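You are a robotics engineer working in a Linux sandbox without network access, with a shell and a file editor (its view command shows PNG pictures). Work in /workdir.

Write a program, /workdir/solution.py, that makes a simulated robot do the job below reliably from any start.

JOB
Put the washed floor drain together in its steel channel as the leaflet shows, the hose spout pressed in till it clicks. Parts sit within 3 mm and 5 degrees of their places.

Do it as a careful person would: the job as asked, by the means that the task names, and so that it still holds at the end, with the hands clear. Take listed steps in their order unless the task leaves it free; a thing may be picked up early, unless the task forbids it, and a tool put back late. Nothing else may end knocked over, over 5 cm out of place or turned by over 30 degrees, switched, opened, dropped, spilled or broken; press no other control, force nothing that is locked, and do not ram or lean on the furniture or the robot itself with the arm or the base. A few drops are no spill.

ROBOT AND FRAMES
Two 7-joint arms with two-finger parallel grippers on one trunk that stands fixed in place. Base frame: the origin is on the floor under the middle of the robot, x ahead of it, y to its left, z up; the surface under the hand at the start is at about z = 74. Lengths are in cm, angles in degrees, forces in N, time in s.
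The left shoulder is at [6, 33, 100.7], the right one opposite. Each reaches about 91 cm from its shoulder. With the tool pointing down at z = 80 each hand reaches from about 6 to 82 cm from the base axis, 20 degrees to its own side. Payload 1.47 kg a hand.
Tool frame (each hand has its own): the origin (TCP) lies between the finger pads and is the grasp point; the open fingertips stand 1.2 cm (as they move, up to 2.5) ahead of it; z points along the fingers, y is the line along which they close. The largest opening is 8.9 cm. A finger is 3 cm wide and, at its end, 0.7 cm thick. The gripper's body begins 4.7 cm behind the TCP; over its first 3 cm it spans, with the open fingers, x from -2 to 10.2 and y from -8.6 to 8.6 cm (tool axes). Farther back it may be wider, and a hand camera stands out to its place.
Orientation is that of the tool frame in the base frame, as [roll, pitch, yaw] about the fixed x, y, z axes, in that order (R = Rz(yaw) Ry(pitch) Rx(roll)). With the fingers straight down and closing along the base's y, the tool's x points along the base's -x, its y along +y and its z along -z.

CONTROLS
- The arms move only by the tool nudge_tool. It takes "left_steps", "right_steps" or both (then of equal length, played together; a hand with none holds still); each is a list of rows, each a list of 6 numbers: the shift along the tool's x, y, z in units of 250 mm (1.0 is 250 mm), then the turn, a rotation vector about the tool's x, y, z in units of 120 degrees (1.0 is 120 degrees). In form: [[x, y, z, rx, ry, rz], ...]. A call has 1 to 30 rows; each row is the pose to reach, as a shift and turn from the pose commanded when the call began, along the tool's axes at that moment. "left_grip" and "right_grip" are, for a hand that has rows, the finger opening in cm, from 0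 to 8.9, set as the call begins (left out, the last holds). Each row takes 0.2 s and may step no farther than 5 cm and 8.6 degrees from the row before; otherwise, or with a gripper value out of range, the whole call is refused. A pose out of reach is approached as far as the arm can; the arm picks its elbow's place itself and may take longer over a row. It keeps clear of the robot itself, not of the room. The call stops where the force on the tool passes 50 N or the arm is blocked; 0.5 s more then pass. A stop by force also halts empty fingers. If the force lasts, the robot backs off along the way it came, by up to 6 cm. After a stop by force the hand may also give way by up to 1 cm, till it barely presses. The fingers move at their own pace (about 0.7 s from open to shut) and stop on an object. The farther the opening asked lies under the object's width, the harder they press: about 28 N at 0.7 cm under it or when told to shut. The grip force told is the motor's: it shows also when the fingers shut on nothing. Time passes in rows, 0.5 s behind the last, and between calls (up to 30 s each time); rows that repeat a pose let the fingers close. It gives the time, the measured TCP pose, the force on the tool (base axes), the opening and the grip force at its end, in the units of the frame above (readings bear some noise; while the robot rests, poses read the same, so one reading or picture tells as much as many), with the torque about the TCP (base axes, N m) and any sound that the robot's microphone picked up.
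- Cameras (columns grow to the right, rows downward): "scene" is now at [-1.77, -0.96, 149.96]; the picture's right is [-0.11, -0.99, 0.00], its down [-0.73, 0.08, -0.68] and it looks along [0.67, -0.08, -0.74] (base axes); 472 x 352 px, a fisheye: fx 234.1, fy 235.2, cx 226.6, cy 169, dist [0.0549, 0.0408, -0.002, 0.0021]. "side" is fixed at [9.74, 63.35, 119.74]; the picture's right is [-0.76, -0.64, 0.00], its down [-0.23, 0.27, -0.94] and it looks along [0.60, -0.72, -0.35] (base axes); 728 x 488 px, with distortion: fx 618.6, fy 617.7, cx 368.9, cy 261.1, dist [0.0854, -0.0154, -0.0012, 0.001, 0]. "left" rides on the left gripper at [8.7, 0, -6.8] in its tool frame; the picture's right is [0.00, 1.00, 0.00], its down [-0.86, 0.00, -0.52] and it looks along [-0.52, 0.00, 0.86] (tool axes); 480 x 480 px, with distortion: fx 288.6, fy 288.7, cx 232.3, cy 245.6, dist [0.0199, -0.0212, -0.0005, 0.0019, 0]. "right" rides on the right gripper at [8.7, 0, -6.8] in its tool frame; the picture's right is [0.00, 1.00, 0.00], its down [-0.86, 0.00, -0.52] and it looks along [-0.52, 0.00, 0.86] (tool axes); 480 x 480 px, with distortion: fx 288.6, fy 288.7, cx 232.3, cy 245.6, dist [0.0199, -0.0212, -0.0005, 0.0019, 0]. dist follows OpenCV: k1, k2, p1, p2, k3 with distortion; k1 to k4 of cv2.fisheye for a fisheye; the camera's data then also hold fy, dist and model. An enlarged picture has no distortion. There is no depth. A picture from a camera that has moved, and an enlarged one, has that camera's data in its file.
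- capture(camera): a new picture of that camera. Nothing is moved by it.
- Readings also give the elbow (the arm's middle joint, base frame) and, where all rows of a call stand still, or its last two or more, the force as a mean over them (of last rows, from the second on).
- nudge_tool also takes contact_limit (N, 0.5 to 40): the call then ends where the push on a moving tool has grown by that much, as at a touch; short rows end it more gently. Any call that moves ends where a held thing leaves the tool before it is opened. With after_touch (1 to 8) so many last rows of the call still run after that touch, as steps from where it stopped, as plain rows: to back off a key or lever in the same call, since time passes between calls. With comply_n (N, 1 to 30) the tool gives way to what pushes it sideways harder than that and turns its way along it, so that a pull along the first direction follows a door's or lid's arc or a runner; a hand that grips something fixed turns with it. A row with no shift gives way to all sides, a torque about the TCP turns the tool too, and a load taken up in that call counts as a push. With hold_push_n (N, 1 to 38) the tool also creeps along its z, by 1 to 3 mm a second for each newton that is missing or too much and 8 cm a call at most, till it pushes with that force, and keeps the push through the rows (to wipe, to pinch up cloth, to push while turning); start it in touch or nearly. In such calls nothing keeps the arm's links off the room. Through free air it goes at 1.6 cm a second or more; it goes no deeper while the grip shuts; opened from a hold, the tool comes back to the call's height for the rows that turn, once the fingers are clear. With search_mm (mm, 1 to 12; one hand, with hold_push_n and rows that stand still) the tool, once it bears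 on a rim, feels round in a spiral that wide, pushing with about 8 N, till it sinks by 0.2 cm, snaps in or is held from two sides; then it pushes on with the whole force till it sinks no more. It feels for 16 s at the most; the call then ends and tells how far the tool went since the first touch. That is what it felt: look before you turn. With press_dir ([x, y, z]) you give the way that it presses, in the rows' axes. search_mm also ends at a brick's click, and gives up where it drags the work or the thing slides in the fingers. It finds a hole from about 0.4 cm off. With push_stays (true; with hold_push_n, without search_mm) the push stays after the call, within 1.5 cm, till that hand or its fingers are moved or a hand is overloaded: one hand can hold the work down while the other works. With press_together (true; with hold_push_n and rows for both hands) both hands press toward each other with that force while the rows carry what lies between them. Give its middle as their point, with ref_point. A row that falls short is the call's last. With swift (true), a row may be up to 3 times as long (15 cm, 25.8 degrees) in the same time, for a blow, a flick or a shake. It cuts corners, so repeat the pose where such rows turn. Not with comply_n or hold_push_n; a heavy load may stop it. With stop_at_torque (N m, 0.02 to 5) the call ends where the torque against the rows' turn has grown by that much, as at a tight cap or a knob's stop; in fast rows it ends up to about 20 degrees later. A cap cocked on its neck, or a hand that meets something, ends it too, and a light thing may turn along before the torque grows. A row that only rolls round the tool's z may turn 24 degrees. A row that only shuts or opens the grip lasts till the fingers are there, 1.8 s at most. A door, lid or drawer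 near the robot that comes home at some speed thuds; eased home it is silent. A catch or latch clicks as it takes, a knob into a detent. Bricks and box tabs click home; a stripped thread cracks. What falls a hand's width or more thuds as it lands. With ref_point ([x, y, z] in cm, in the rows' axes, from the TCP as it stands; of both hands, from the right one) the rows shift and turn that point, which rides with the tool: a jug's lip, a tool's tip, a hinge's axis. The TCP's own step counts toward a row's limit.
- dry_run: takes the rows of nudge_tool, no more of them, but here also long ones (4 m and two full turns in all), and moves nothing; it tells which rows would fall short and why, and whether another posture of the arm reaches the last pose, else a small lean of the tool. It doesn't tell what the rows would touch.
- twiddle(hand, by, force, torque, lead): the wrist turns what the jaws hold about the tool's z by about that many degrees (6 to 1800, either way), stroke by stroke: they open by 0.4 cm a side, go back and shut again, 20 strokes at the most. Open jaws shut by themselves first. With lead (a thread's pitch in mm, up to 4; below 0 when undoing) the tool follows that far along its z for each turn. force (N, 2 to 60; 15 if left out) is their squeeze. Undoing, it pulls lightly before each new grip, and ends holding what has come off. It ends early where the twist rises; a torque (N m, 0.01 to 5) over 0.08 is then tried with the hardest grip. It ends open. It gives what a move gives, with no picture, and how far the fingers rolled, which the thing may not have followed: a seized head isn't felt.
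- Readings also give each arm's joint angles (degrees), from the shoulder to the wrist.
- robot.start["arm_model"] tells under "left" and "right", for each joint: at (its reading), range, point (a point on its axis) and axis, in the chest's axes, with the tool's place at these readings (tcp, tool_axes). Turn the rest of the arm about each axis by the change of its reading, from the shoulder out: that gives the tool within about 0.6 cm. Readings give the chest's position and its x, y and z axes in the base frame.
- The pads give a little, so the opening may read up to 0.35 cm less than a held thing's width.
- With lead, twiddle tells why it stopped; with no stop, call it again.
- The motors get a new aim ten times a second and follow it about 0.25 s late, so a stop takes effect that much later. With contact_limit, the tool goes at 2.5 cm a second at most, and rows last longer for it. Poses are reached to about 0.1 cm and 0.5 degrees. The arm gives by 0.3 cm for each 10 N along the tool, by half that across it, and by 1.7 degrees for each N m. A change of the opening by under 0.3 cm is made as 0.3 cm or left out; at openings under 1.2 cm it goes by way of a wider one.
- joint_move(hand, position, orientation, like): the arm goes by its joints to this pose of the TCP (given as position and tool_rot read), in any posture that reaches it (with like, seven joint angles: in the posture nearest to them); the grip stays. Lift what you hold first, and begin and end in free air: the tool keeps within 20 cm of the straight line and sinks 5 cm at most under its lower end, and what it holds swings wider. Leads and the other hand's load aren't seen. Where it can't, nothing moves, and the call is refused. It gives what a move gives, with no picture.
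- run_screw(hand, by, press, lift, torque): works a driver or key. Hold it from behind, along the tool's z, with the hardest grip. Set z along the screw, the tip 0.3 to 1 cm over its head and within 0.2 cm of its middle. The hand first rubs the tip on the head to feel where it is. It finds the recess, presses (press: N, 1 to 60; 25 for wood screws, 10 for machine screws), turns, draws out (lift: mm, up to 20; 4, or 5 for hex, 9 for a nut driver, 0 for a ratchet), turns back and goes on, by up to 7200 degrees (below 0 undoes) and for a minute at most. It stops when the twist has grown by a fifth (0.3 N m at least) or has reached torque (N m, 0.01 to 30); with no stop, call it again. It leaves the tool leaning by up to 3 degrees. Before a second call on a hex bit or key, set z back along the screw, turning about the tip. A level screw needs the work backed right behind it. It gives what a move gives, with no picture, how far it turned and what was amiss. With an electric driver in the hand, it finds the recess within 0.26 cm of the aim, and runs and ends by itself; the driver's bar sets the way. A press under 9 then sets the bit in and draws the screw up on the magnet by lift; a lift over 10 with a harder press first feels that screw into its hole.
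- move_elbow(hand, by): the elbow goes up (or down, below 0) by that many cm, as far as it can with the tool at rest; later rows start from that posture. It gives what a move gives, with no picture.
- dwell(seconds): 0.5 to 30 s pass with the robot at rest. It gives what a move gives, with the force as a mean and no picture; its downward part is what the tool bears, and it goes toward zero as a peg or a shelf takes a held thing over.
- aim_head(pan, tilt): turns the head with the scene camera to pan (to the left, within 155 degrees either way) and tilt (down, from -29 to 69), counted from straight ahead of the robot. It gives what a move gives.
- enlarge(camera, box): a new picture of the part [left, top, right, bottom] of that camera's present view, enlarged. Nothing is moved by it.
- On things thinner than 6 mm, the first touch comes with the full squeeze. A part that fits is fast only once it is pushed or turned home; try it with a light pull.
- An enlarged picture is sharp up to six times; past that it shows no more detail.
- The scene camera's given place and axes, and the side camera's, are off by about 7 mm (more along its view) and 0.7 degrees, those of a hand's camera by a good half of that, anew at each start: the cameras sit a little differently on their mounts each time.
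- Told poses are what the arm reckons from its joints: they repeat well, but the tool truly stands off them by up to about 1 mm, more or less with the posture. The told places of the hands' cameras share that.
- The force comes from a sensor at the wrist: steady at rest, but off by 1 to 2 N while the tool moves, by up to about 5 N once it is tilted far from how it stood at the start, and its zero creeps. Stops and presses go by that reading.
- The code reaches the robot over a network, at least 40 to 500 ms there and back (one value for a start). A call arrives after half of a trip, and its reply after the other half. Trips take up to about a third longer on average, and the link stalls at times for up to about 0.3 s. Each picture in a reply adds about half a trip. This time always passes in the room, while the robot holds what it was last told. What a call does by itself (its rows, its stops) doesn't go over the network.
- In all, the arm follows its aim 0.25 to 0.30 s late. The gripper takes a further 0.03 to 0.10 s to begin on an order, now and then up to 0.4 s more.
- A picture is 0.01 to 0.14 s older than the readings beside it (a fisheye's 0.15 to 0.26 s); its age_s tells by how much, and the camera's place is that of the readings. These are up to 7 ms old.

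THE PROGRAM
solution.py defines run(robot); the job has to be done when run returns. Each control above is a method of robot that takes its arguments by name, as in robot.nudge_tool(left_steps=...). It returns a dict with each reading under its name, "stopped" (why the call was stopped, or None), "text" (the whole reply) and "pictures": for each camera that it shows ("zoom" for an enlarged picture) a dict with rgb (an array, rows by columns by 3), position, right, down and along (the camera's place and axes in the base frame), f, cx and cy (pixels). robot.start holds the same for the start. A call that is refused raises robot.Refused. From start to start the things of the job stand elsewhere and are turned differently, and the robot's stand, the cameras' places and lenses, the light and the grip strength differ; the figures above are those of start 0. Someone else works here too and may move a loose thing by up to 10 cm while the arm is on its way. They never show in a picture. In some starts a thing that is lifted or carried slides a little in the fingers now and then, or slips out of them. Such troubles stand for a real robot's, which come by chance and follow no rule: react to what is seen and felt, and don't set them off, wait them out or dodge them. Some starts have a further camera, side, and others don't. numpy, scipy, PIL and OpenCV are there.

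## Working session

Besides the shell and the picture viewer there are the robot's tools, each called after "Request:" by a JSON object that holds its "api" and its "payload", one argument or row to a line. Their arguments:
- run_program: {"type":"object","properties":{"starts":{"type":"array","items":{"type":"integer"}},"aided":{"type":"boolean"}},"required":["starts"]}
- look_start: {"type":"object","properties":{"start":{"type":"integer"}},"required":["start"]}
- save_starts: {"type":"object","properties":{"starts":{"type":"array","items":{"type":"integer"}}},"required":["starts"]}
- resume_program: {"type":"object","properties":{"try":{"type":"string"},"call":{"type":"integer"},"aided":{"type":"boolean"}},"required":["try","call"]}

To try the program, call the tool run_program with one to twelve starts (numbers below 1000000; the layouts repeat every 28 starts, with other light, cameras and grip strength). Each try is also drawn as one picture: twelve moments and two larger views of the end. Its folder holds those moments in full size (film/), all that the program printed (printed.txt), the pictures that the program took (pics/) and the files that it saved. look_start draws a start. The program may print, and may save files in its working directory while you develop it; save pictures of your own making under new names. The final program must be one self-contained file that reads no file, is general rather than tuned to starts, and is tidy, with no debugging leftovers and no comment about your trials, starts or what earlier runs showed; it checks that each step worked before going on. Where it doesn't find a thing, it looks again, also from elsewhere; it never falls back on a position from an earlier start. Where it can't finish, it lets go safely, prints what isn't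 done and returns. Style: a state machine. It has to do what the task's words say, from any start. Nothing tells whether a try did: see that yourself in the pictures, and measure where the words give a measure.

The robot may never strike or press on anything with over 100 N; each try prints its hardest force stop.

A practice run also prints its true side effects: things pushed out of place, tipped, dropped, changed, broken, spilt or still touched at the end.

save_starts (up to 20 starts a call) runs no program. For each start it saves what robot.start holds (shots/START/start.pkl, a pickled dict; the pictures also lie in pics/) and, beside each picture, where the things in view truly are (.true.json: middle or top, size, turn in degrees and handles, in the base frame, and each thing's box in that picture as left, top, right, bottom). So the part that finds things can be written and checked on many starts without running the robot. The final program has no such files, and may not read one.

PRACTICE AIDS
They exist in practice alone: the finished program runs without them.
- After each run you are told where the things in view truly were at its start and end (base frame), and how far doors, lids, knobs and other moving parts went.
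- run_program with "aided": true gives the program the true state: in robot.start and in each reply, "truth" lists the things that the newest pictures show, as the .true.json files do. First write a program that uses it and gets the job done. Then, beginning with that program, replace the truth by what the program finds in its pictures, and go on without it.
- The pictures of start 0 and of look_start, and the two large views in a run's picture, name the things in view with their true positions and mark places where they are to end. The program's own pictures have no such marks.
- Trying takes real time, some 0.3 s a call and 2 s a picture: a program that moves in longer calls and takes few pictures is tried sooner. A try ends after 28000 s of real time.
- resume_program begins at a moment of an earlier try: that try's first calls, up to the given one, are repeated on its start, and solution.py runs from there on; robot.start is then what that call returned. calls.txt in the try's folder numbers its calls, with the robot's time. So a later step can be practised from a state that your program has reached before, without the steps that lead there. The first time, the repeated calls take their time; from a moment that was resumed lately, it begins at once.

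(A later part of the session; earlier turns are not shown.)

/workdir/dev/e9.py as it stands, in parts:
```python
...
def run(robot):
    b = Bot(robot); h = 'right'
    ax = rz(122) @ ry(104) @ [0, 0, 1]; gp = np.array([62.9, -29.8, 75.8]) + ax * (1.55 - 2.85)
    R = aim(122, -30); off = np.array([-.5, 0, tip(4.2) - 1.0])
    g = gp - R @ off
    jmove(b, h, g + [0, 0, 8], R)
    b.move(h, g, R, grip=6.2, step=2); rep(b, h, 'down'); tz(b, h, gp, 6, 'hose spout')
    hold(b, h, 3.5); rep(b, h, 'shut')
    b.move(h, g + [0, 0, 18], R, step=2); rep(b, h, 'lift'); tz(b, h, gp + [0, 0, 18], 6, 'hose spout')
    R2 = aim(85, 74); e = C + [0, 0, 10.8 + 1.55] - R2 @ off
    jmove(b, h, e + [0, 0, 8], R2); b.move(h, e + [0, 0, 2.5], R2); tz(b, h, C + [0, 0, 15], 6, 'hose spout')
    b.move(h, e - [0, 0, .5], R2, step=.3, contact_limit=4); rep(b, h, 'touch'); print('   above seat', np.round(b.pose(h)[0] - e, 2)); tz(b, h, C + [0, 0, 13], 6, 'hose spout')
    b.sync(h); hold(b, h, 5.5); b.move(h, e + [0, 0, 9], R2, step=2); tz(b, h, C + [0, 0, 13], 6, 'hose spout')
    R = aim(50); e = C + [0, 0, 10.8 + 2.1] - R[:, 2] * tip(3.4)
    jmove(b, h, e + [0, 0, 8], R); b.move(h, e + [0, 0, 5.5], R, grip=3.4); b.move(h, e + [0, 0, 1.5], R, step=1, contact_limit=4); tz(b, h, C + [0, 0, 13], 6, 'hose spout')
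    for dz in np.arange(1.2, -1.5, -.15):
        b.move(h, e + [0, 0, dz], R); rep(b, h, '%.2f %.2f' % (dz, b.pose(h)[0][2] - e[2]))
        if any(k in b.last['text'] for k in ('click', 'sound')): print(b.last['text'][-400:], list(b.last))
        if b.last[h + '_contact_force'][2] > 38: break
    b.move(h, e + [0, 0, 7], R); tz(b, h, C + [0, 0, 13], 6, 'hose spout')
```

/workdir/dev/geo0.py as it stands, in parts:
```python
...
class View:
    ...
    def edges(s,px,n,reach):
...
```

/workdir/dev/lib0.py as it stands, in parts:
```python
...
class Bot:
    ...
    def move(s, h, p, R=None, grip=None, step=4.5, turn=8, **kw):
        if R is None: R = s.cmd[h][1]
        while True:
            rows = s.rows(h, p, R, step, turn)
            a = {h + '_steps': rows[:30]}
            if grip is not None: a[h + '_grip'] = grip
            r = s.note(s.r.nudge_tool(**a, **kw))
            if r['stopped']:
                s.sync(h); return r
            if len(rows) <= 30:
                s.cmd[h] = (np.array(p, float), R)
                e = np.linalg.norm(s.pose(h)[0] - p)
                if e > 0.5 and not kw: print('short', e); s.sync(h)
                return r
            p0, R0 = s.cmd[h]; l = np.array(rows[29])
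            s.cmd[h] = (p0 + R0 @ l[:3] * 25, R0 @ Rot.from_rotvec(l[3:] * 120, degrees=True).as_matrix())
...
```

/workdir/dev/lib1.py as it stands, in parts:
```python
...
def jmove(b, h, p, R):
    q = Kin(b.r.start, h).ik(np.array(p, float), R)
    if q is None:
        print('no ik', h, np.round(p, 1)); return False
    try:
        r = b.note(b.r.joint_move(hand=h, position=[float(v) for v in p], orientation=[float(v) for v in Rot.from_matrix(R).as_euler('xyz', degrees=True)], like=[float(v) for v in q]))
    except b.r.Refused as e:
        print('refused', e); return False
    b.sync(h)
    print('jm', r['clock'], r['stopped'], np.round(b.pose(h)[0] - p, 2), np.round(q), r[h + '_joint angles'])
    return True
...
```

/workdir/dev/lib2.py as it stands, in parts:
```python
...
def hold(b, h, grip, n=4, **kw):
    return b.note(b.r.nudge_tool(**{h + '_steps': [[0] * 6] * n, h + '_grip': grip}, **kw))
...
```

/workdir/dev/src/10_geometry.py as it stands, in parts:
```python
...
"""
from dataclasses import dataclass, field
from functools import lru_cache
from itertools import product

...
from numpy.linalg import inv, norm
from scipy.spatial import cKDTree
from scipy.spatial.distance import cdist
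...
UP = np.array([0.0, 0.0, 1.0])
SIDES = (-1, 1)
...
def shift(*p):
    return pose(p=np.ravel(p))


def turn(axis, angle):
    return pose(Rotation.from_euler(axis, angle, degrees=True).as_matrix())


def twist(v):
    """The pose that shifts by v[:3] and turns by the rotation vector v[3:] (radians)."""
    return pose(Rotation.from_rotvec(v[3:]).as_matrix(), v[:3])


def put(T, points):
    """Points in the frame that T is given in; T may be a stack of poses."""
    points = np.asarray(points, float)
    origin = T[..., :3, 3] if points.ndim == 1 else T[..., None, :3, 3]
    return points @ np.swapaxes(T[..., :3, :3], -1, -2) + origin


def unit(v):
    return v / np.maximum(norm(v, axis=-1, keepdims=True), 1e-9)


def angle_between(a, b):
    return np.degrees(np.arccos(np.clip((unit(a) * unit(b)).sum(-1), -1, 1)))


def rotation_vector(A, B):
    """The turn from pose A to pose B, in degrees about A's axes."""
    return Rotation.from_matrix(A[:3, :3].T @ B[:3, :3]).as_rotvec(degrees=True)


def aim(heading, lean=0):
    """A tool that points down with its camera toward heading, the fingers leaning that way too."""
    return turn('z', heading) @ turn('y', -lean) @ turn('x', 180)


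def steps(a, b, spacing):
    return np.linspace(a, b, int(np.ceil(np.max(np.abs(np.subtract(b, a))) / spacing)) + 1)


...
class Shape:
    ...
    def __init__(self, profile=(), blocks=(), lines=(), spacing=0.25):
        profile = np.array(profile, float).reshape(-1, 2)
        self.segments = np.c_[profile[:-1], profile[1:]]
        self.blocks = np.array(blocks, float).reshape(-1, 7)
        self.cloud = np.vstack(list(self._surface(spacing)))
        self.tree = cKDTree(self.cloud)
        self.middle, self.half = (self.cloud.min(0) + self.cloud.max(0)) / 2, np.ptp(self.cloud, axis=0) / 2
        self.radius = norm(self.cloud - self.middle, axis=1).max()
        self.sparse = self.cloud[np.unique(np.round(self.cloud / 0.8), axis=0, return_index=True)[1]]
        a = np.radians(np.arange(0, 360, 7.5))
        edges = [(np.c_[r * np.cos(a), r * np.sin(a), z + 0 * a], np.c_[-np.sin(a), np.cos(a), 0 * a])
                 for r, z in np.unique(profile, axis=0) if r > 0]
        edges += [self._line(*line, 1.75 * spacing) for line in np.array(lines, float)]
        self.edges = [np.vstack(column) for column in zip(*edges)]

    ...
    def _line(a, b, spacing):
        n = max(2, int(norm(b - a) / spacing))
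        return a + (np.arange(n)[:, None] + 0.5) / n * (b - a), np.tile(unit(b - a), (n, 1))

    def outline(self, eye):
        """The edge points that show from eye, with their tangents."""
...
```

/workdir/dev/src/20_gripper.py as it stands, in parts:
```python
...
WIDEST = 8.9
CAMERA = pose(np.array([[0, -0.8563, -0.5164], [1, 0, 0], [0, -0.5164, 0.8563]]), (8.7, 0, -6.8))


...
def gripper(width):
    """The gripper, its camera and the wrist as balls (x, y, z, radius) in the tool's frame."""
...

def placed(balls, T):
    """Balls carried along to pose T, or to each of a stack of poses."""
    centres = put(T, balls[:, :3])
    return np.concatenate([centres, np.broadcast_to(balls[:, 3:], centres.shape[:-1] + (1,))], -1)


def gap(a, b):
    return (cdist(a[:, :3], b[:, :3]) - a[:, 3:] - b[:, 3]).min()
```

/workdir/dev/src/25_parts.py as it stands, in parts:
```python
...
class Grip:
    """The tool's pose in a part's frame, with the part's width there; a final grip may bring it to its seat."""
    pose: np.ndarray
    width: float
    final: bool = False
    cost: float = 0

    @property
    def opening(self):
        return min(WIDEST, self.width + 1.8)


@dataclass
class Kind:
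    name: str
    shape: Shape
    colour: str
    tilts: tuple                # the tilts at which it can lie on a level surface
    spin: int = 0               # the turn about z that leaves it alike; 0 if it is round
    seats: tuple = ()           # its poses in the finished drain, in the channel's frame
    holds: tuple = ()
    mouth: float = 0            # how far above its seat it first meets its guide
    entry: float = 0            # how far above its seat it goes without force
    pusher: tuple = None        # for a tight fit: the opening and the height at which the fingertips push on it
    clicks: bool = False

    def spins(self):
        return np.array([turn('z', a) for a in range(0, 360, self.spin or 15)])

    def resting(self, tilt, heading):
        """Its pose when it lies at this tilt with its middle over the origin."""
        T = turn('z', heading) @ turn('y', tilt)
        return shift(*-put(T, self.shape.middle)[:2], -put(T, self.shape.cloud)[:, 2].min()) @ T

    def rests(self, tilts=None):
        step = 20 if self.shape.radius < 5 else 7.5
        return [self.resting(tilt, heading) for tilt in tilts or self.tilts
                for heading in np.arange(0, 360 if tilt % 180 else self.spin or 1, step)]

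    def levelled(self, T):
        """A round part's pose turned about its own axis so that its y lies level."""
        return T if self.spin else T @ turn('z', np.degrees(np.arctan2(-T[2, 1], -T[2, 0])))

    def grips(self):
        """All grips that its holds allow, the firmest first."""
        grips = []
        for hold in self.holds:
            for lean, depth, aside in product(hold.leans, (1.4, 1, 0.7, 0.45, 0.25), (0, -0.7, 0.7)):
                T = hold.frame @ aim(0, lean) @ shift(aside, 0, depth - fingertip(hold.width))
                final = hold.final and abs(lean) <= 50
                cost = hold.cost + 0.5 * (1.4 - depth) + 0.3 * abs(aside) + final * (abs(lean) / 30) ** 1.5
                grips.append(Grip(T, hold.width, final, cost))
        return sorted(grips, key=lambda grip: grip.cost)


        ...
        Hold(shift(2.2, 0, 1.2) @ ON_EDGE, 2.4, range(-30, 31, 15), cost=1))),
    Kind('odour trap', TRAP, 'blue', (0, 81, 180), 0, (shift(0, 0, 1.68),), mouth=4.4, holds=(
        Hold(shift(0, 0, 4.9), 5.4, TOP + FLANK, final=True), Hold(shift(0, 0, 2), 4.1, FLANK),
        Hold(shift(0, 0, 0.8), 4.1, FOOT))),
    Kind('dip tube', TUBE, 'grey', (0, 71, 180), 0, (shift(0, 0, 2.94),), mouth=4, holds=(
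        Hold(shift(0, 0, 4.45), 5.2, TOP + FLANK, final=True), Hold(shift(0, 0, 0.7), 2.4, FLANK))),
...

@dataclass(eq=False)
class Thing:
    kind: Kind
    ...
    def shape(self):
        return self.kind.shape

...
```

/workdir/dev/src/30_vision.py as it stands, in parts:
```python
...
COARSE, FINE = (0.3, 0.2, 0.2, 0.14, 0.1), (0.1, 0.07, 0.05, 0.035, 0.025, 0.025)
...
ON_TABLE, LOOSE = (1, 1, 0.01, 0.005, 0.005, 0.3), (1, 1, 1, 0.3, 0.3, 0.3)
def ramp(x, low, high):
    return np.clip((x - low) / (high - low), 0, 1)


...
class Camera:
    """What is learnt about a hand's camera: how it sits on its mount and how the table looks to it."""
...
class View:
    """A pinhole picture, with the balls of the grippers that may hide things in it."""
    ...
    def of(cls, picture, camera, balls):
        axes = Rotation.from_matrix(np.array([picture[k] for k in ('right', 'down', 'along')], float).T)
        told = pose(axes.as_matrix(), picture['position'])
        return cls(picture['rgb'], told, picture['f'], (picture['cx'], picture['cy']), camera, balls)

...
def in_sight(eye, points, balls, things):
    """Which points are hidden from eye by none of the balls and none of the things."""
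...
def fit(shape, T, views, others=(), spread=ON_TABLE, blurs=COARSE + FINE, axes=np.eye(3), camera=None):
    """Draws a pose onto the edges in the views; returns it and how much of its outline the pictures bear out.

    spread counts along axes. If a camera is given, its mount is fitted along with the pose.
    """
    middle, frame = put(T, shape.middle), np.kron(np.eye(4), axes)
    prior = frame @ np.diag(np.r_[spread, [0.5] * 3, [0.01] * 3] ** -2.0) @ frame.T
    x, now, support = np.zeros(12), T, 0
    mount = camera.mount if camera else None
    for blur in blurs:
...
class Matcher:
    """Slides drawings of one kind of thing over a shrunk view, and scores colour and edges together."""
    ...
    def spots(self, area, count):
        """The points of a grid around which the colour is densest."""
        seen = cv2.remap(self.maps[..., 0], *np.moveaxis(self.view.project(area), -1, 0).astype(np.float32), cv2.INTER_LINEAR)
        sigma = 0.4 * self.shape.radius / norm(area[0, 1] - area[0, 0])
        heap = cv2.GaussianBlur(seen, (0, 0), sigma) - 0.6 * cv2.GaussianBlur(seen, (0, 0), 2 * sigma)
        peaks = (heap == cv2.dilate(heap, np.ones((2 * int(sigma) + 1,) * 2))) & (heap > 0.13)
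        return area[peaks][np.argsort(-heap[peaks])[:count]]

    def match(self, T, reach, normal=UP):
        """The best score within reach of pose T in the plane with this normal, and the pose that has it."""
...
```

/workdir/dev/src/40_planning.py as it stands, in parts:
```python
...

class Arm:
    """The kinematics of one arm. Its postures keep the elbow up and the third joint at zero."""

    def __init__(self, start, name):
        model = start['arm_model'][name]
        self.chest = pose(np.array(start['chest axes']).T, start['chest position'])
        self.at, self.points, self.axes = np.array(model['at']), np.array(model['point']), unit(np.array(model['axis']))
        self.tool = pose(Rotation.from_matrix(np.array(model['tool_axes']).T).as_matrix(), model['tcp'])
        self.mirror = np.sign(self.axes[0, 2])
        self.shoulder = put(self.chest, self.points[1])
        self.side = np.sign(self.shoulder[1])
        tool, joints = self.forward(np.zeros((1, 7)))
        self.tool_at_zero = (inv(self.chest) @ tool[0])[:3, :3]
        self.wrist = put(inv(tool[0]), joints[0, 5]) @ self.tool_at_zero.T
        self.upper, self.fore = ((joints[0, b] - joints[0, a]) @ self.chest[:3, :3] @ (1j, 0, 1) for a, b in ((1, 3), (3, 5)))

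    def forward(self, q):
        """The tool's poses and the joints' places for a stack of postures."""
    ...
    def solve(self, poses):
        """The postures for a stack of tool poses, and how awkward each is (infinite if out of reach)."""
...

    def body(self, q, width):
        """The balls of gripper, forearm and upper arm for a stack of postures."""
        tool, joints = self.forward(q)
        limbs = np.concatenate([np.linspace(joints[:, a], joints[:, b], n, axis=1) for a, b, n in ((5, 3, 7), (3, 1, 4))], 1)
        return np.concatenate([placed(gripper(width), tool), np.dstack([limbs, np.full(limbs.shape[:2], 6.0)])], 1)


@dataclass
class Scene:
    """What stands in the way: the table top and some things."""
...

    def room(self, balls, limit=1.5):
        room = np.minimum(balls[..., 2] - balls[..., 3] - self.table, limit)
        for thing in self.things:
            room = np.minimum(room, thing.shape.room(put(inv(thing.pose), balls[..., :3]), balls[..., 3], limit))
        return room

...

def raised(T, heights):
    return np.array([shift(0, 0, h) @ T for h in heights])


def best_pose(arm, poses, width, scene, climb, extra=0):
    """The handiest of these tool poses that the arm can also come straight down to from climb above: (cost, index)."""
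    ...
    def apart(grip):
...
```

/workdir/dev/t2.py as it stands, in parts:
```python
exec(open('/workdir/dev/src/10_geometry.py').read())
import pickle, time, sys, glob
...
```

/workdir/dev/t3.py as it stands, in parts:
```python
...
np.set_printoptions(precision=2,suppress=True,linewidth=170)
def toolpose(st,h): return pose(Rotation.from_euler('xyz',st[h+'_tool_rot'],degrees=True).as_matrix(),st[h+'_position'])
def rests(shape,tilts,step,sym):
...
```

```bash
cd /workdir; python - <<'E'
p='dev/src/10_geometry.py'; s=open(p).read()
s=s.replace("""from dataclasses import dataclass, field
from functools import lru_cache
""","""import re
from dataclasses import dataclass, field, replace
from enum import Enum, auto
from functools import cached_property, lru_cache
""")
s=s.replace("""from scipy.spatial import cKDTree""","""from scipy.optimize import least_squares
from scipy.spatial import cKDTree""")
s=s.replace('''def aim(heading, lean=0):''','''def apart(A, B):
    """The distance and the angle between two poses."""
    return np.array([norm(A[:3, 3] - B[:3, 3]), norm(rotation_vector(A, B))])


def flattened(T):
    """A pose with its tilt taken out."""
    return shift(T[:3, 3]) @ turn('z', np.degrees(np.arctan2(T[1, 0], T[0, 0])))


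def raised(T, heights):
    return np.array([shift(0, 0, h) @ T for h in heights])


def line(A, B, step, angle):
    """Poses on the straight way from A to B, at most step and angle apart; A is left out."""
    move, spin = B[:3, 3] - A[:3, 3], np.radians(rotation_vector(A, B))
    count = int((apart(A, B) / (step, angle)).max()) + 1
    return [shift(move * t) @ A @ twist(np.r_[0, 0, 0, spin * t]) for t in np.arange(1, count + 1) / count]


@lru_cache(None)
def aim(heading, lean=0):''')
s=s.replace("edges += [self._line(*line, 1.75 * spacing) for line in np.array(lines, float)]","edges += [self._line(*ends, 1.75 * spacing) for ends in np.array(lines, float)]")
open(p,'w').write(s)

p='dev/src/20_gripper.py'; s=open(p).read()
s=s.replace("""CAMERA = pose(np.array([[0, -0.8563, -0.5164], [1, 0, 0], [0, -0.5164, 0.8563]]), (8.7, 0, -6.8))
""","")
s=s.replace('''def placed(balls, T):''','''def sweep(*widths):
    return np.vstack([gripper(round(width, 1)) for width in widths])


def placed(balls, T):''')
open(p,'w').write(s)

p='dev/src/25_parts.py'; s=open(p).read()
s=s.replace("@dataclass\nclass Kind:","@dataclass(eq=False)\nclass Kind:")
s=s.replace("    def spins(self):","    @cached_property\n    def spins(self):")
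s=s.replace('''    def rests(self, tilts=None):
        step = 20 if self.shape.radius < 5 else 7.5
        return [self.resting(tilt, heading) for tilt in tilts or self.tilts
                for heading in np.arange(0, 360 if tilt % 180 else self.spin or 1, step)]
''','''    @cached_property
    def rests(self):
        """For each tilt, its resting poses at all headings."""
        step = 20 if self.shape.radius < 5 else 7.5
        return [[self.resting(tilt, heading) for heading in np.arange(0, 360 if tilt % 180 else self.spin or 1, step)]
                for tilt in self.tilts]
''')
s=s.replace("    def grips(self):","    @cached_property\n    def grips(self):")
s=s.replace('''                grips.append(Grip(T, hold.width, final, cost))
''','''                balls = placed(gripper(hold.width), T)
                if self.shape.room(balls[:, :3], balls[:, 3], 0.1).min() > -0.15:
                    grips.append(Grip(T, hold.width, final, cost))
''')
s=s.replace("(shift(0, 0, 1.68),), mouth=4.4, holds","(shift(0, 0, 1.68),), mouth=4.4, entry=0.5, pusher=(3.9, 5.26), holds")
s=s.replace("(shift(0, 0, 2.94),), mouth=4, holds","(shift(0, 0, 2.94),), mouth=4, entry=0.5, pusher=(3.6, 4.8), holds")
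s=s.replace("""    entry: float = 0            # how far above its seat it goes without force
    pusher: tuple = None        # for a tight fit: the opening and the height at which the fingertips push on it
""","""    entry: float = 0            # how far above its seat the fingers may let go of it
    pusher: tuple = None        # the opening and the height at which the fingertips can push it home
""")
s=s.replace('''    @property
    def middle(self):
        return put(self.pose, self.shape.middle)
''','''    @property
    def middle(self):
        return put(self.pose, self.shape.middle)

    @property
    def top(self):
        """A few of its highest points."""
        points = put(self.pose, self.shape.sparse)
        points = points[points[:, 2] >= np.percentile(points[:, 2], 75) - 0.01]
        return points[::len(points) // 50 + 1]
''')
open(p,'w').write(s)

p='dev/src/40_planning.py'; s=open(p).read()
i=s.index("def raised(T, heights):")
s=s[:i]+'''def best_pose(arm, poses, scene, tightness, climb, extra=0):
    """The handiest of these tool poses that the arm can also come straight down to from climb above: (cost, index)."""
    q, cost = arm.solve(poses)
    above, cost_above = arm.solve(shift(0, 0, climb) @ poses)
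    cost = np.where(np.abs(above - q).max(1) < 60, (cost + cost_above) / 2 + extra, np.inf)
    best = np.inf, None
    for i in np.argsort(cost):
        if cost[i] >= best[0]:
            break
        for heights in ([0], steps(0, climb, 1)):
            total = cost[i] + tightness(raised(poses[i], heights))
            if total >= best[0]:
                break
        else:
            if scene.room(arm.limbs(np.array([q[i], above[i]]))).min() > 0.5:
                best = total, i
    return best


def plan_pick(arm, thing, grip, scene):
    """How to take a thing out of a scene with this grip: (cost, tool pose)."""
    def tightness(poses):
        own = Scene(-np.inf, [thing]).tightness(placed(sweep(grip.opening), poses))
        return own + scene.tightness(placed(sweep(grip.opening, grip.width), poses))

    poses = thing.kind.levelled(thing.pose) @ thing.kind.spins @ grip.pose
    poses = poses[(poses[:, 2, 2] < -0.55) & (np.abs(poses[:, 2, 1]) < (0.5 if thing.kind.spin else 0.25))]
    if not len(poses):
        return np.inf, None
    cost, i = best_pose(arm, poses, scene, tightness, scene.climb(thing.shape, thing.pose), 1.5 * (1 + poses[:, 2, 2]))
    return cost, None if i is None else poses[i]


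def plan_release(arm, grip, places, scene, climb, extra=0):
    """How to bring a held part down to one of these poses and let go: (cost, index)."""
    balls = sweep(grip.width, grip.width + LOOSENING)
    return best_pose(arm, places @ grip.pose, scene, lambda poses: scene.tightness(placed(balls, poses)), climb, extra)


def plan_handover(giver, given, taker, taken, kind, scene):
    """Where in the air the taker can get its grip on a part that the giver holds: (cost, part's pose, taker's grip)."""
    def clearance(grip):
        room = 1
        for back, (still, moving) in product((0, 1, 2, 4), ((given, grip), (grip, given))):
            room = min(room, gap(placed(sweep(still.width), still.pose),
                                 placed(sweep(moving.width, moving.opening), moving.pose @ shift(0, 0, -back))))
            if room < 0.3:
                break
        return room

    takes = np.array([shift(x, 0, scene.table + z) @ aim(-taker.side * heading, lean) @ turn('z', roll)
                      for (x, z), heading, lean, roll
                      in product(((42, 24), (50, 27)), (45, 70, 95), range(15, 91, 15), range(0, 360, 30))])
    q_take, cost_take = taker.solve(takes)
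    cost_take += taker.solve(takes @ shift(0, 0, -STANDOFF))[1]
    best = np.inf, None, None
    for spin in kind.spins:
        grip = replace(taken, pose=spin @ taken.pose)
        room = clearance(grip)
        if room < 0.3:
            continue
        gives = takes @ inv(grip.pose) @ given.pose
        q_give, cost = giver.solve(gives)
        cost += giver.solve(gives @ shift(0, 0, -STANDOFF))[1] + cost_take + 3 * (1 - room)
        for i in np.argsort(cost)[:6]:
            if cost[i] < best[0]:
                a, b = taker.body(q_take[[i]], grip.opening)[0], giver.body(q_give[[i]], given.width)[0]
                limbs = min(gap(taker.limbs(q_take[[i]])[0], b), gap(giver.limbs(q_give[[i]])[0], a))
                if limbs > 4 and scene.aloft().room(np.vstack([a, b])).min() > 1:
                    best = cost[i], takes[i] @ inv(grip.pose), grip
    return best


def plan_way(arm, start, goal, width, load, scene, other):
    """Tool poses that lead from the posture start to goal, clear of the scene and of the other arm's balls."""
    def free(a, b):
        postures = steps(a, b, 2)
        balls = np.concatenate([arm.body(postures, width), placed(load, arm.forward(postures)[0])], 1)
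        return min(scene.room(balls).min(), min(gap(row, other) for row in balls[::2]) - 1)

    def detours(T):
        inward = unit((arm.shoulder - T[:3, 3]) * (1, 1, 0))
        poses = [shift(UP * up + inward * back) @ T for up, back in ((4, 0), (3, 4), (9, 5), (15, 3), (15, 12), (2, 12))]
        q, cost = arm.solve(np.array(poses + [T @ shift(0, 0, -10)]))
        return [[]] + [[posture] for posture in q[np.isfinite(cost)]]

    end = arm.solve(goal[None])[0][0]
    needed = min(1.2, free(start, start) - 0.25, free(end, end) - 0.25)
    routes = [[start, *a, *b, end] for a, b in product(detours(arm.forward(start[None])[0][0]), detours(goal))]
    clear = lru_cache(None)(lambda a, b: free(np.array(a), np.array(b)) >= needed)
    for route in sorted(routes, key=lambda route: norm(np.diff(route, axis=0), axis=1).sum()):
        legs = list(zip(route, route[1:]))
        if all(clear(tuple(a), tuple(b)) for a, b in legs):
            return arm.forward(np.vstack([steps(a, b, 0.5) for a, b in legs]))[0]
    return None


def plan_looks(arm, posture, lens, points, width, scene, other, earlier):
    """Tool poses that show these points on a slant and otherwise than the earlier views did, the best first."""
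    middle = points.mean(0)
    near = max(21, 1.9 * norm(points - middle, axis=1).max())
    choices = list(product(range(0, 360, 15), range(0, 61, 15), np.radians((31, 14)), (1, 1.25, 1.6, 2.1)))
    poses = np.array([shift(middle) @ aim(heading, lean) @ shift(near * far * np.array([np.sin(a), 0, -np.cos(a)]) - lens[:3, 3])
                      for heading, lean, a, far in choices])
    cameras = poses @ lens
    sights = unit(middle - cameras[:, :3, 3])
    q, cost = arm.solve(poses)
    cost += 1.5 * np.array(choices)[:, 3] + ((angle_between(sights, -UP) - 32) / 15) ** 2 + norm(q - posture, axis=1) / 120
    for view in earlier:
        cost += 3 * ramp(angle_between(sights, middle - view.eye), 45, 10)
        cost += 2 * ramp(angle_between(cameras[:, :3, 0], view.T[:3, 0]), 70, 20)
    local = put(inv(cameras), points)
    cost += 8 * (np.abs(local[..., :2]).max(-1) > 0.76 * local[..., 2]).mean(1)
    fair = []
    for i in np.argsort(cost)[:np.isfinite(cost).sum()]:
        body = arm.body(q[[i]], width)[0]
        if scene.aloft().room(body).min() >= 1.5 and gap(body, other) > 4:
            hidden = 1 - in_sight(cameras[i, :3, 3], points, np.vstack([body, other]), scene.things).mean()
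            fair.append((cost[i] + 8 * hidden, i))
            if len(fair) == 25:
                break
    return [poses[i] for _, i in sorted(fair)]
'''
s=s.replace('''    def body(self, q, width):
        """The balls of gripper, forearm and upper arm for a stack of postures."""
        tool, joints = self.forward(q)
        limbs = np.concatenate([np.linspace(joints[:, a], joints[:, b], n, axis=1) for a, b, n in ((5, 3, 7), (3, 1, 4))], 1)
        return np.concatenate([placed(gripper(width), tool), np.dstack([limbs, np.full(limbs.shape[:2], 6.0)])], 1)
''','''    def limbs(self, q):
        """The balls of forearm and upper arm for a stack of postures."""
        joints = self.forward(q)[1]
        centres = np.concatenate([np.linspace(joints[:, a], joints[:, b], n, axis=1) for a, b, n in ((5, 3, 7), (3, 1, 4))], 1)
        return np.dstack([centres, np.full(centres.shape[:2], 6.0)])

    def body(self, q, width):
        return np.concatenate([placed(sweep(width), self.forward(q)[0]), self.limbs(q)], 1)
''')
s=s.replace('''class Arm:
''','''HEADROOM = 11       # the arms travel this high over the table: clear of the channel, wherever it may have been moved
STANDOFF = 7        # how far a hand stays back before and after a handover
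LOOSENING = 0.8     # how far the fingers open to let go in a narrow place


class Arm:
''')
s=s.replace('''    def room(self, balls, limit=1.5):
        room = np.minimum(balls[..., 2]''','''    def aloft(self):
        return Scene(self.table + HEADROOM, self.things)

    def climb(self, shape, T):
        """How far a thing at pose T has to rise to travel."""
        return max(self.table + HEADROOM + 1.7 - put(T, shape.sparse)[:, 2].min(), 3)

    def room(self, balls, limit=1.5):
        room = np.minimum(balls[..., 2]''')
open(p,'w').write(s)

p='dev/src/30_vision.py'; s=open(p).read()
s+='''

def judge(kind, T, views, others=()):
    """How well the views bear out a thing at this pose, by colour and by edges."""
    middle, scores = put(T, kind.shape.middle), []
    for view in views:
        if len(view.outline(kind.shape, T, others)[0]) > 0.3 * len(view.outline(kind.shape, T)[0]):
            support = fit(kind.shape, T, [view], others, LOOSE, FINE)[1]
            scores.append(Matcher(view, kind, middle, others).match(T, 0.5)[0] + support)
    return np.mean(scores) if scores else 0


def search(kind, view, around, reach, others=(), spread=ON_TABLE, count=4):
    """Poses in which a thing may lie within reach of a point, on the level surface through that point."""
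    matcher, radius, found = Matcher(view, kind, around, others), kind.shape.radius, []
    grid = np.arange(-reach, reach, 0.5)
    area = around + np.stack(np.meshgrid(grid, grid, put(kind.rests[0][0], kind.shape.middle)[2]), -1)[:, :, 0]
    for spot in matcher.spots(area, count):
        for rests in kind.rests:
            matches = [matcher.match(shift(*spot[:2], around[2]) @ rest, 0.5 * radius) for rest in rests]
            matches = [matcher.match(T, 0.2 * radius) for _, T in sorted(matches, key=lambda match: -match[0])[:3]]
            score, T = max(matches, key=lambda match: match[0])
            if score > 0.45:
                found.append(fit(kind.shape, T, [view], others, spread)[0])
    return found


def fit_mount(camera, shape, views, poses):
    """Finds the mount that makes a thing's poses in single views agree; returns its pose."""
    corners = shape.middle + shape.half * list(product(SIDES, repeat=3))
    seen = [put(inv(view.T) @ T, corners) for view, T in zip(views, poses)]

    def misfit(x):
        wanted = put(poses[0] @ twist(x[:6]), corners)
        errors = [put(view.told @ twist(x[6:]), points) - wanted for view, points in zip(views, seen)]
        return np.r_[np.ravel(errors), 0.2 * x[6:9], 10 * x[9:]]

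    x = least_squares(misfit, np.zeros(12), loss='soft_l1', f_scale=0.1).x
    camera.mount = twist(x[6:])
    return flattened(poses[0] @ twist(x[:6]))
'''
open(p,'w').write(s)
E
cat > dev/src/50_hand.py <<'E'


# ---------------------------------------------------------------- the robot

class Trouble(Exception):
    """A step did not work out."""


class Link:
    """The robot's controls, with its latest readings and a count of the clicks it has heard."""

    def __init__(self, robot):
        self.robot, self.reading, self.clicks = robot, dict(robot.start), 0

    def call(self, control, **arguments):
        try:
            reply = getattr(self.robot, control)(**arguments)
        except self.robot.Refused as refusal:
            raise Trouble(f'{control} was refused: {refusal}') from refusal
        self.reading.update(reply)
        self.clicks += bool(re.search('heard:.*(snap|click)', reply['text']))
        return reply


class Hand:
    """One arm with its gripper and camera, and the part that it holds."""

    def __init__(self, link, name):
        self.link, self.name, self.arm, self.camera = link, name, Arm(link.reading, name), Camera()
        self.bias = np.zeros(3)     # added to its readings, so that both hands agree on where the channel is
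        self.lens = View.of(link.reading['pictures'][name], Camera(), None)
        self.lens_pose = inv(self.pose) @ self.lens.told
        self.home = shift(30, 50 * self.arm.side, 108) @ aim(0, 15)
        self.other = self.load = self.grip = None
        self.asked = WIDEST

    def read(self, what):
        return np.array(self.link.reading[f'{self.name}_{what}'], float)

    @property
    def pose(self):
        return pose(Rotation.from_euler('xyz', self.read('tool_rot'), degrees=True).as_matrix(), self.read('position') + self.bias)

    @property
    def posture(self):
        return self.read('joint angles')

    @property
    def width(self):
        return float(self.read('width'))

    @property
    def balls(self):
        return np.vstack([placed(sweep(self.width), self.pose), self.arm.limbs(self.posture[None])[0]])

    @property
    def load_balls(self):
        """What it holds, as balls in the tool's frame."""
        points = put(inv(self.grip.pose), self.load.shape.sparse) if self.load else np.zeros((0, 3))
        return np.c_[points, np.full(len(points), 0.2)]

    @property
    def bulk(self):
        return np.vstack([self.balls, placed(self.load_balls, self.pose)])

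    def look(self, point=None, radius=None):
        """A picture of the surroundings of a point, or of all that the camera sees."""
        size = self.lens.size.min()
        corner, side = np.zeros(2), size
        if point is not None:
            local = put(inv(self.pose @ self.lens_pose @ self.camera.mount), point)
            depth = max(local[2], 1)
            side = np.clip(2 * radius * self.lens.focus * norm(local) / depth ** 2, size / 5, size)
            corner = np.clip(local[:2] / depth * self.lens.focus + self.lens.centre - side / 2, 0, size - side)
        reply = self.link.call('enlarge', camera=self.name, box=[int(v) for v in (*corner, *(corner + side))])
        view = View.of(reply['pictures']['zoom'], self.camera, np.vstack([self.balls, self.other.balls]))
        view.told = shift(self.bias) @ view.told
        self.mind_load()
        return view

    def mind_load(self):
        """Keeps track of the held part, and notices when it is gone."""
        if self.load:
            self.load.pose = self.pose @ inv(self.grip.pose)
            if self.width < self.asked + 0.2:
                part, self.load = self.load, None
                raise Trouble(f'the {part.kind.name} is not between the fingers')

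    def play(self, poses, opening=None, **options):
        """Runs through these poses; tells whether it got to the end."""
        if opening is not None:
            options[f'{self.name}_grip'] = self.asked = float(np.clip(opening, 0, WIDEST))
        rows_per_call = 30 if 'contact_limit' in options else 15
        for i in range(0, len(poses), rows_per_call):
            start, chunk = self.pose, poses[i:i + rows_per_call]
            rows = [np.r_[put(inv(start), T[:3, 3]) / 25, rotation_vector(start, T) / 120].tolist() for T in chunk]
            reply = self.link.call('nudge_tool', **{f'{self.name}_steps': rows}, **options)
            options.pop(f'{self.name}_grip', None)
            self.mind_load()
            if reply['stopped'] or (apart(self.pose, chunk[-1]) > (1, 4)).any():
                return False
        return True

    def set_fingers(self, opening):
        self.play([self.pose] * 4, opening)

    def move(self, goal):
        """Goes straight to goal through free air."""
        if not self.play(line(self.pose, goal, 2, 4) + [goal]):
            raise Trouble(f'the {self.name} hand was held up')

    def feel(self, goal, force, step):
        """Goes straight toward goal until the force has grown by so much; tells whether it got there."""
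        return self.play(line(self.pose, goal, step, 2), contact_limit=force)

    def trim(self, goal):
        """Takes out what is left between the tool and goal."""
        if (apart(self.pose, goal) > (0.07, 0.4)).any():
            self.move(goal)

    def rise(self, height):
        if height > 0.1:
            self.move(shift(0, 0, height) @ self.pose)

    def swing(self, goal):
        """Goes to goal by its joints, into the posture that the planner reckons with."""
        angles = Rotation.from_matrix(goal[:3, :3]).as_euler('xyz', degrees=True)
        self.link.call('joint_move', hand=self.name, position=(goal[:3, 3] - self.bias).tolist(),
                       orientation=angles.tolist(), like=self.arm.solve(goal[None])[0][0].tolist())
        self.link.call('dwell', seconds=0.5)
        self.mind_load()
        if (apart(self.pose, goal) > (1, 4)).any():
            raise Trouble(f'the {self.name} hand did not arrive')

    def travel(self, goal, scene, opening=None):
        """Rises to the travelling height and goes to goal around everything in the scene."""
        aloft = scene.aloft()
        self.rise(aloft.table + 1 - (self.bulk[:, 2] - self.bulk[:, 3]).min())
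        way = plan_way(self.arm, self.posture, goal, max(self.width, opening or 0), self.load_balls, aloft, self.other.bulk)
        if way is None:
            raise Trouble(f'there is no free way for the {self.name} hand')
        rows, stride = [self.pose], (2.2, 4.5) if self.load else (3.2, 6.5)
        for T, following in zip(way, [*way[1:], goal]):
            if (apart(rows[-1], following) > stride).any():
                rows.append(T)
        arrived = self.play(rows[1:] + [goal, goal], opening)
        if not arrived and self.link.reading['stopped'] and 'force' in self.link.reading['stopped']:
            raise Trouble(f'the {self.name} hand met something')
        if not arrived or np.abs(self.posture - self.arm.solve(goal[None])[0][0]).max() > 20:
            self.swing(goal)

    def park(self, scene):
        if apart(self.pose, self.home)[0] > 3:
            self.travel(self.home, scene)

    def look_at(self, points, scene, earlier=(), margin=2):
        """Goes to where these points show well, and takes a picture of them."""
        middle = points.mean(0)
        for goal in plan_looks(self.arm, self.posture, self.lens_pose, points, self.width, scene, self.other.bulk, earlier)[:3]:
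            if plan_way(self.arm, self.posture, goal, self.width, self.load_balls, scene, self.other.bulk) is not None:
                self.travel(goal, scene)
                return self.look(middle, norm(points - middle, axis=1).max() + margin)
        raise Trouble(f'the {self.name} hand finds no place to look from')
E
```

```text
(no output)
```

```bash
cd /workdir; wc -l dev/src/*; tail -5 dev/src/50_hand.py; grep -n "def " dev/src/40_planning.py dev/src/30_vision.py | tail -45; ls runs | tail -3; ls runs/012*; cat runs/012*/printed.txt | head -12 | cut -c1-300
```

```text
  242 dev/src/10_geometry.py
   41 dev/src/20_gripper.py
  130 dev/src/25_parts.py
  256 dev/src/30_vision.py
  219 dev/src/40_planning.py
  163 dev/src/50_hand.py
 1051 total
        for goal in plan_looks(self.arm, self.posture, self.lens_pose, points, self.width, scene, self.other.bulk, earlier)[:3]:
            if plan_way(self.arm, self.posture, goal, self.width, self.load_balls, scene, self.other.bulk) is not None:
                self.travel(goal, scene)
                return self.look(middle, norm(points - middle, axis=1).max() + margin)
        raise Trouble(f'the {self.name} hand finds no place to look from')
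dev/src/40_planning.py:13:    def __init__(self, start, name):
dev/src/40_planning.py:26:    def forward(self, q):
dev/src/40_planning.py:37:    def solve(self, poses):
dev/src/40_planning.py:62:    def limbs(self, q):
dev/src/40_planning.py:68:    def body(self, q, width):
dev/src/40_planning.py:78:    def aloft(self):
dev/src/40_planning.py:81:    def climb(self, shape, T):
dev/src/40_planning.py:85:    def room(self, balls, limit=1.5):
dev/src/40_planning.py:91:    def tightness(self, balls):
dev/src/40_planning.py:98:def best_pose(arm, poses, scene, tightness, climb, extra=0):
dev/src/40_planning.py:117:def plan_pick(arm, thing, grip, scene):
dev/src/40_planning.py:119:    def tightness(poses):
dev/src/40_planning.py:131:def plan_release(arm, grip, places, scene, climb, extra=0):
dev/src/40_planning.py:137:def plan_handover(giver, given, taker, taken, kind, scene):
dev/src/40_planning.py:139:    def clearance(grip):
dev/src/40_planning.py:171:def plan_way(arm, start, goal, width, load, scene, other):
dev/src/40_planning.py:173:    def free(a, b):
dev/src/40_planning.py:178:    def detours(T):
dev/src/40_planning.py:195:def plan_looks(arm, posture, lens, points, width, scene, other, earlier):
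dev/src/30_vision.py:12:def ramp(x, low, high):
dev/src/30_vision.py:16:def doubled(x, y):
dev/src/30_vision.py:31:    def __init__(self, rgb, told, focus, centre, camera, balls):
dev/src/30_vision.py:39:    def of(cls, picture, camera, balls):
dev/src/30_vision.py:45:    def T(self):
dev/src/30_vision.py:49:    def eye(self):
dev/src/30_vision.py:52:    def project(self, points):
dev/src/30_vision.py:56:    def rays(self, pixels):
dev/src/30_vision.py:60:    def scale(self, point):
dev/src/30_vision.py:64:    def shrunk(self, factor):
dev/src/30_vision.py:70:    def tint(self):
dev/src/30_vision.py:75:    def likeness(self, colour):
dev/src/30_vision.py:88:    def depth(self, shape, T, rays):
dev/src/30_vision.py:92:    def covered(self, things=()):
dev/src/30_vision.py:104:    def outline(self, shape, T, others=None):
dev/src/30_vision.py:116:    def nearest_edges(self, pixels, normals, blur):
dev/src/30_vision.py:131:def in_sight(eye, points, balls, things):
dev/src/30_vision.py:145:def fit(shape, T, views, others=(), spread=ON_TABLE, blurs=COARSE + FINE, axes=np.eye(3), camera=None):
dev/src/30_vision.py:181:    def __init__(self, view, kind, near, masked=()):
dev/src/30_vision.py:189:    def spots(self, area, count):
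dev/src/30_vision.py:197:    def match(self, T, reach, normal=UP):
dev/src/30_vision.py:219:def judge(kind, T, views, others=()):
dev/src/30_vision.py:229:def search(kind, view, around, reach, others=(), spread=ON_TABLE, count=4):
dev/src/30_vision.py:244:def fit_mount(camera, shape, views, poses):
dev/src/30_vision.py:249:    def misfit(x):
010_start6
011_start6
012_start6
calls.txt
film
film.png
pics
printed.txt
solution.py
jm 77.4 None [-0.02  0.04 -0.02] [ 19.  22.  -9. 113. -40.  40. -81.] [16.9, 22.2, -6.8, 113.1, -40.3, 40.8, -80.9]
down 78.8  [62.99, -29.98, 77.1] F [0.8, 0.0, 0.4] w 6.17 0.1 []
   truth [([62.9, -29.8, 75.8], 172.0, 103)]
shut 80.7  [62.99, -29.98, 77.07] F [0.7, 0.1, 0.6] w 4.03 16.6 []
lift 83.1  [62.91, -29.95, 95.03] F [0.9, 0.1, -0.2] w 4.03 16.7 []
   truth [([62.8, -29.7, 93.7], 171.0, 103)]
jm 86.7 None [-0.04 -0.03  0.06] [  23.   16.   10.  121.  106.   52. -138.] [22.6, 16.4, 9.6, 121.1, 105.5, 51.8, -138.3]
   truth [([49.1, 11.8, 90.1], -110.0, 1)]
touch 89.9 stopped in row 8 (right hand): the force on the tool changed [49.03, 10.59, 88.07] F [-0.4, -0.6, 0.3] w 4.03 16.4 []
   above seat [0.03 0.01 0.86]
   truth [([49.1, 11.8, 88.6], -110.0, 1)]
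   truth [([49.1, 11.3, 88.1], -110.0, 11)]
```

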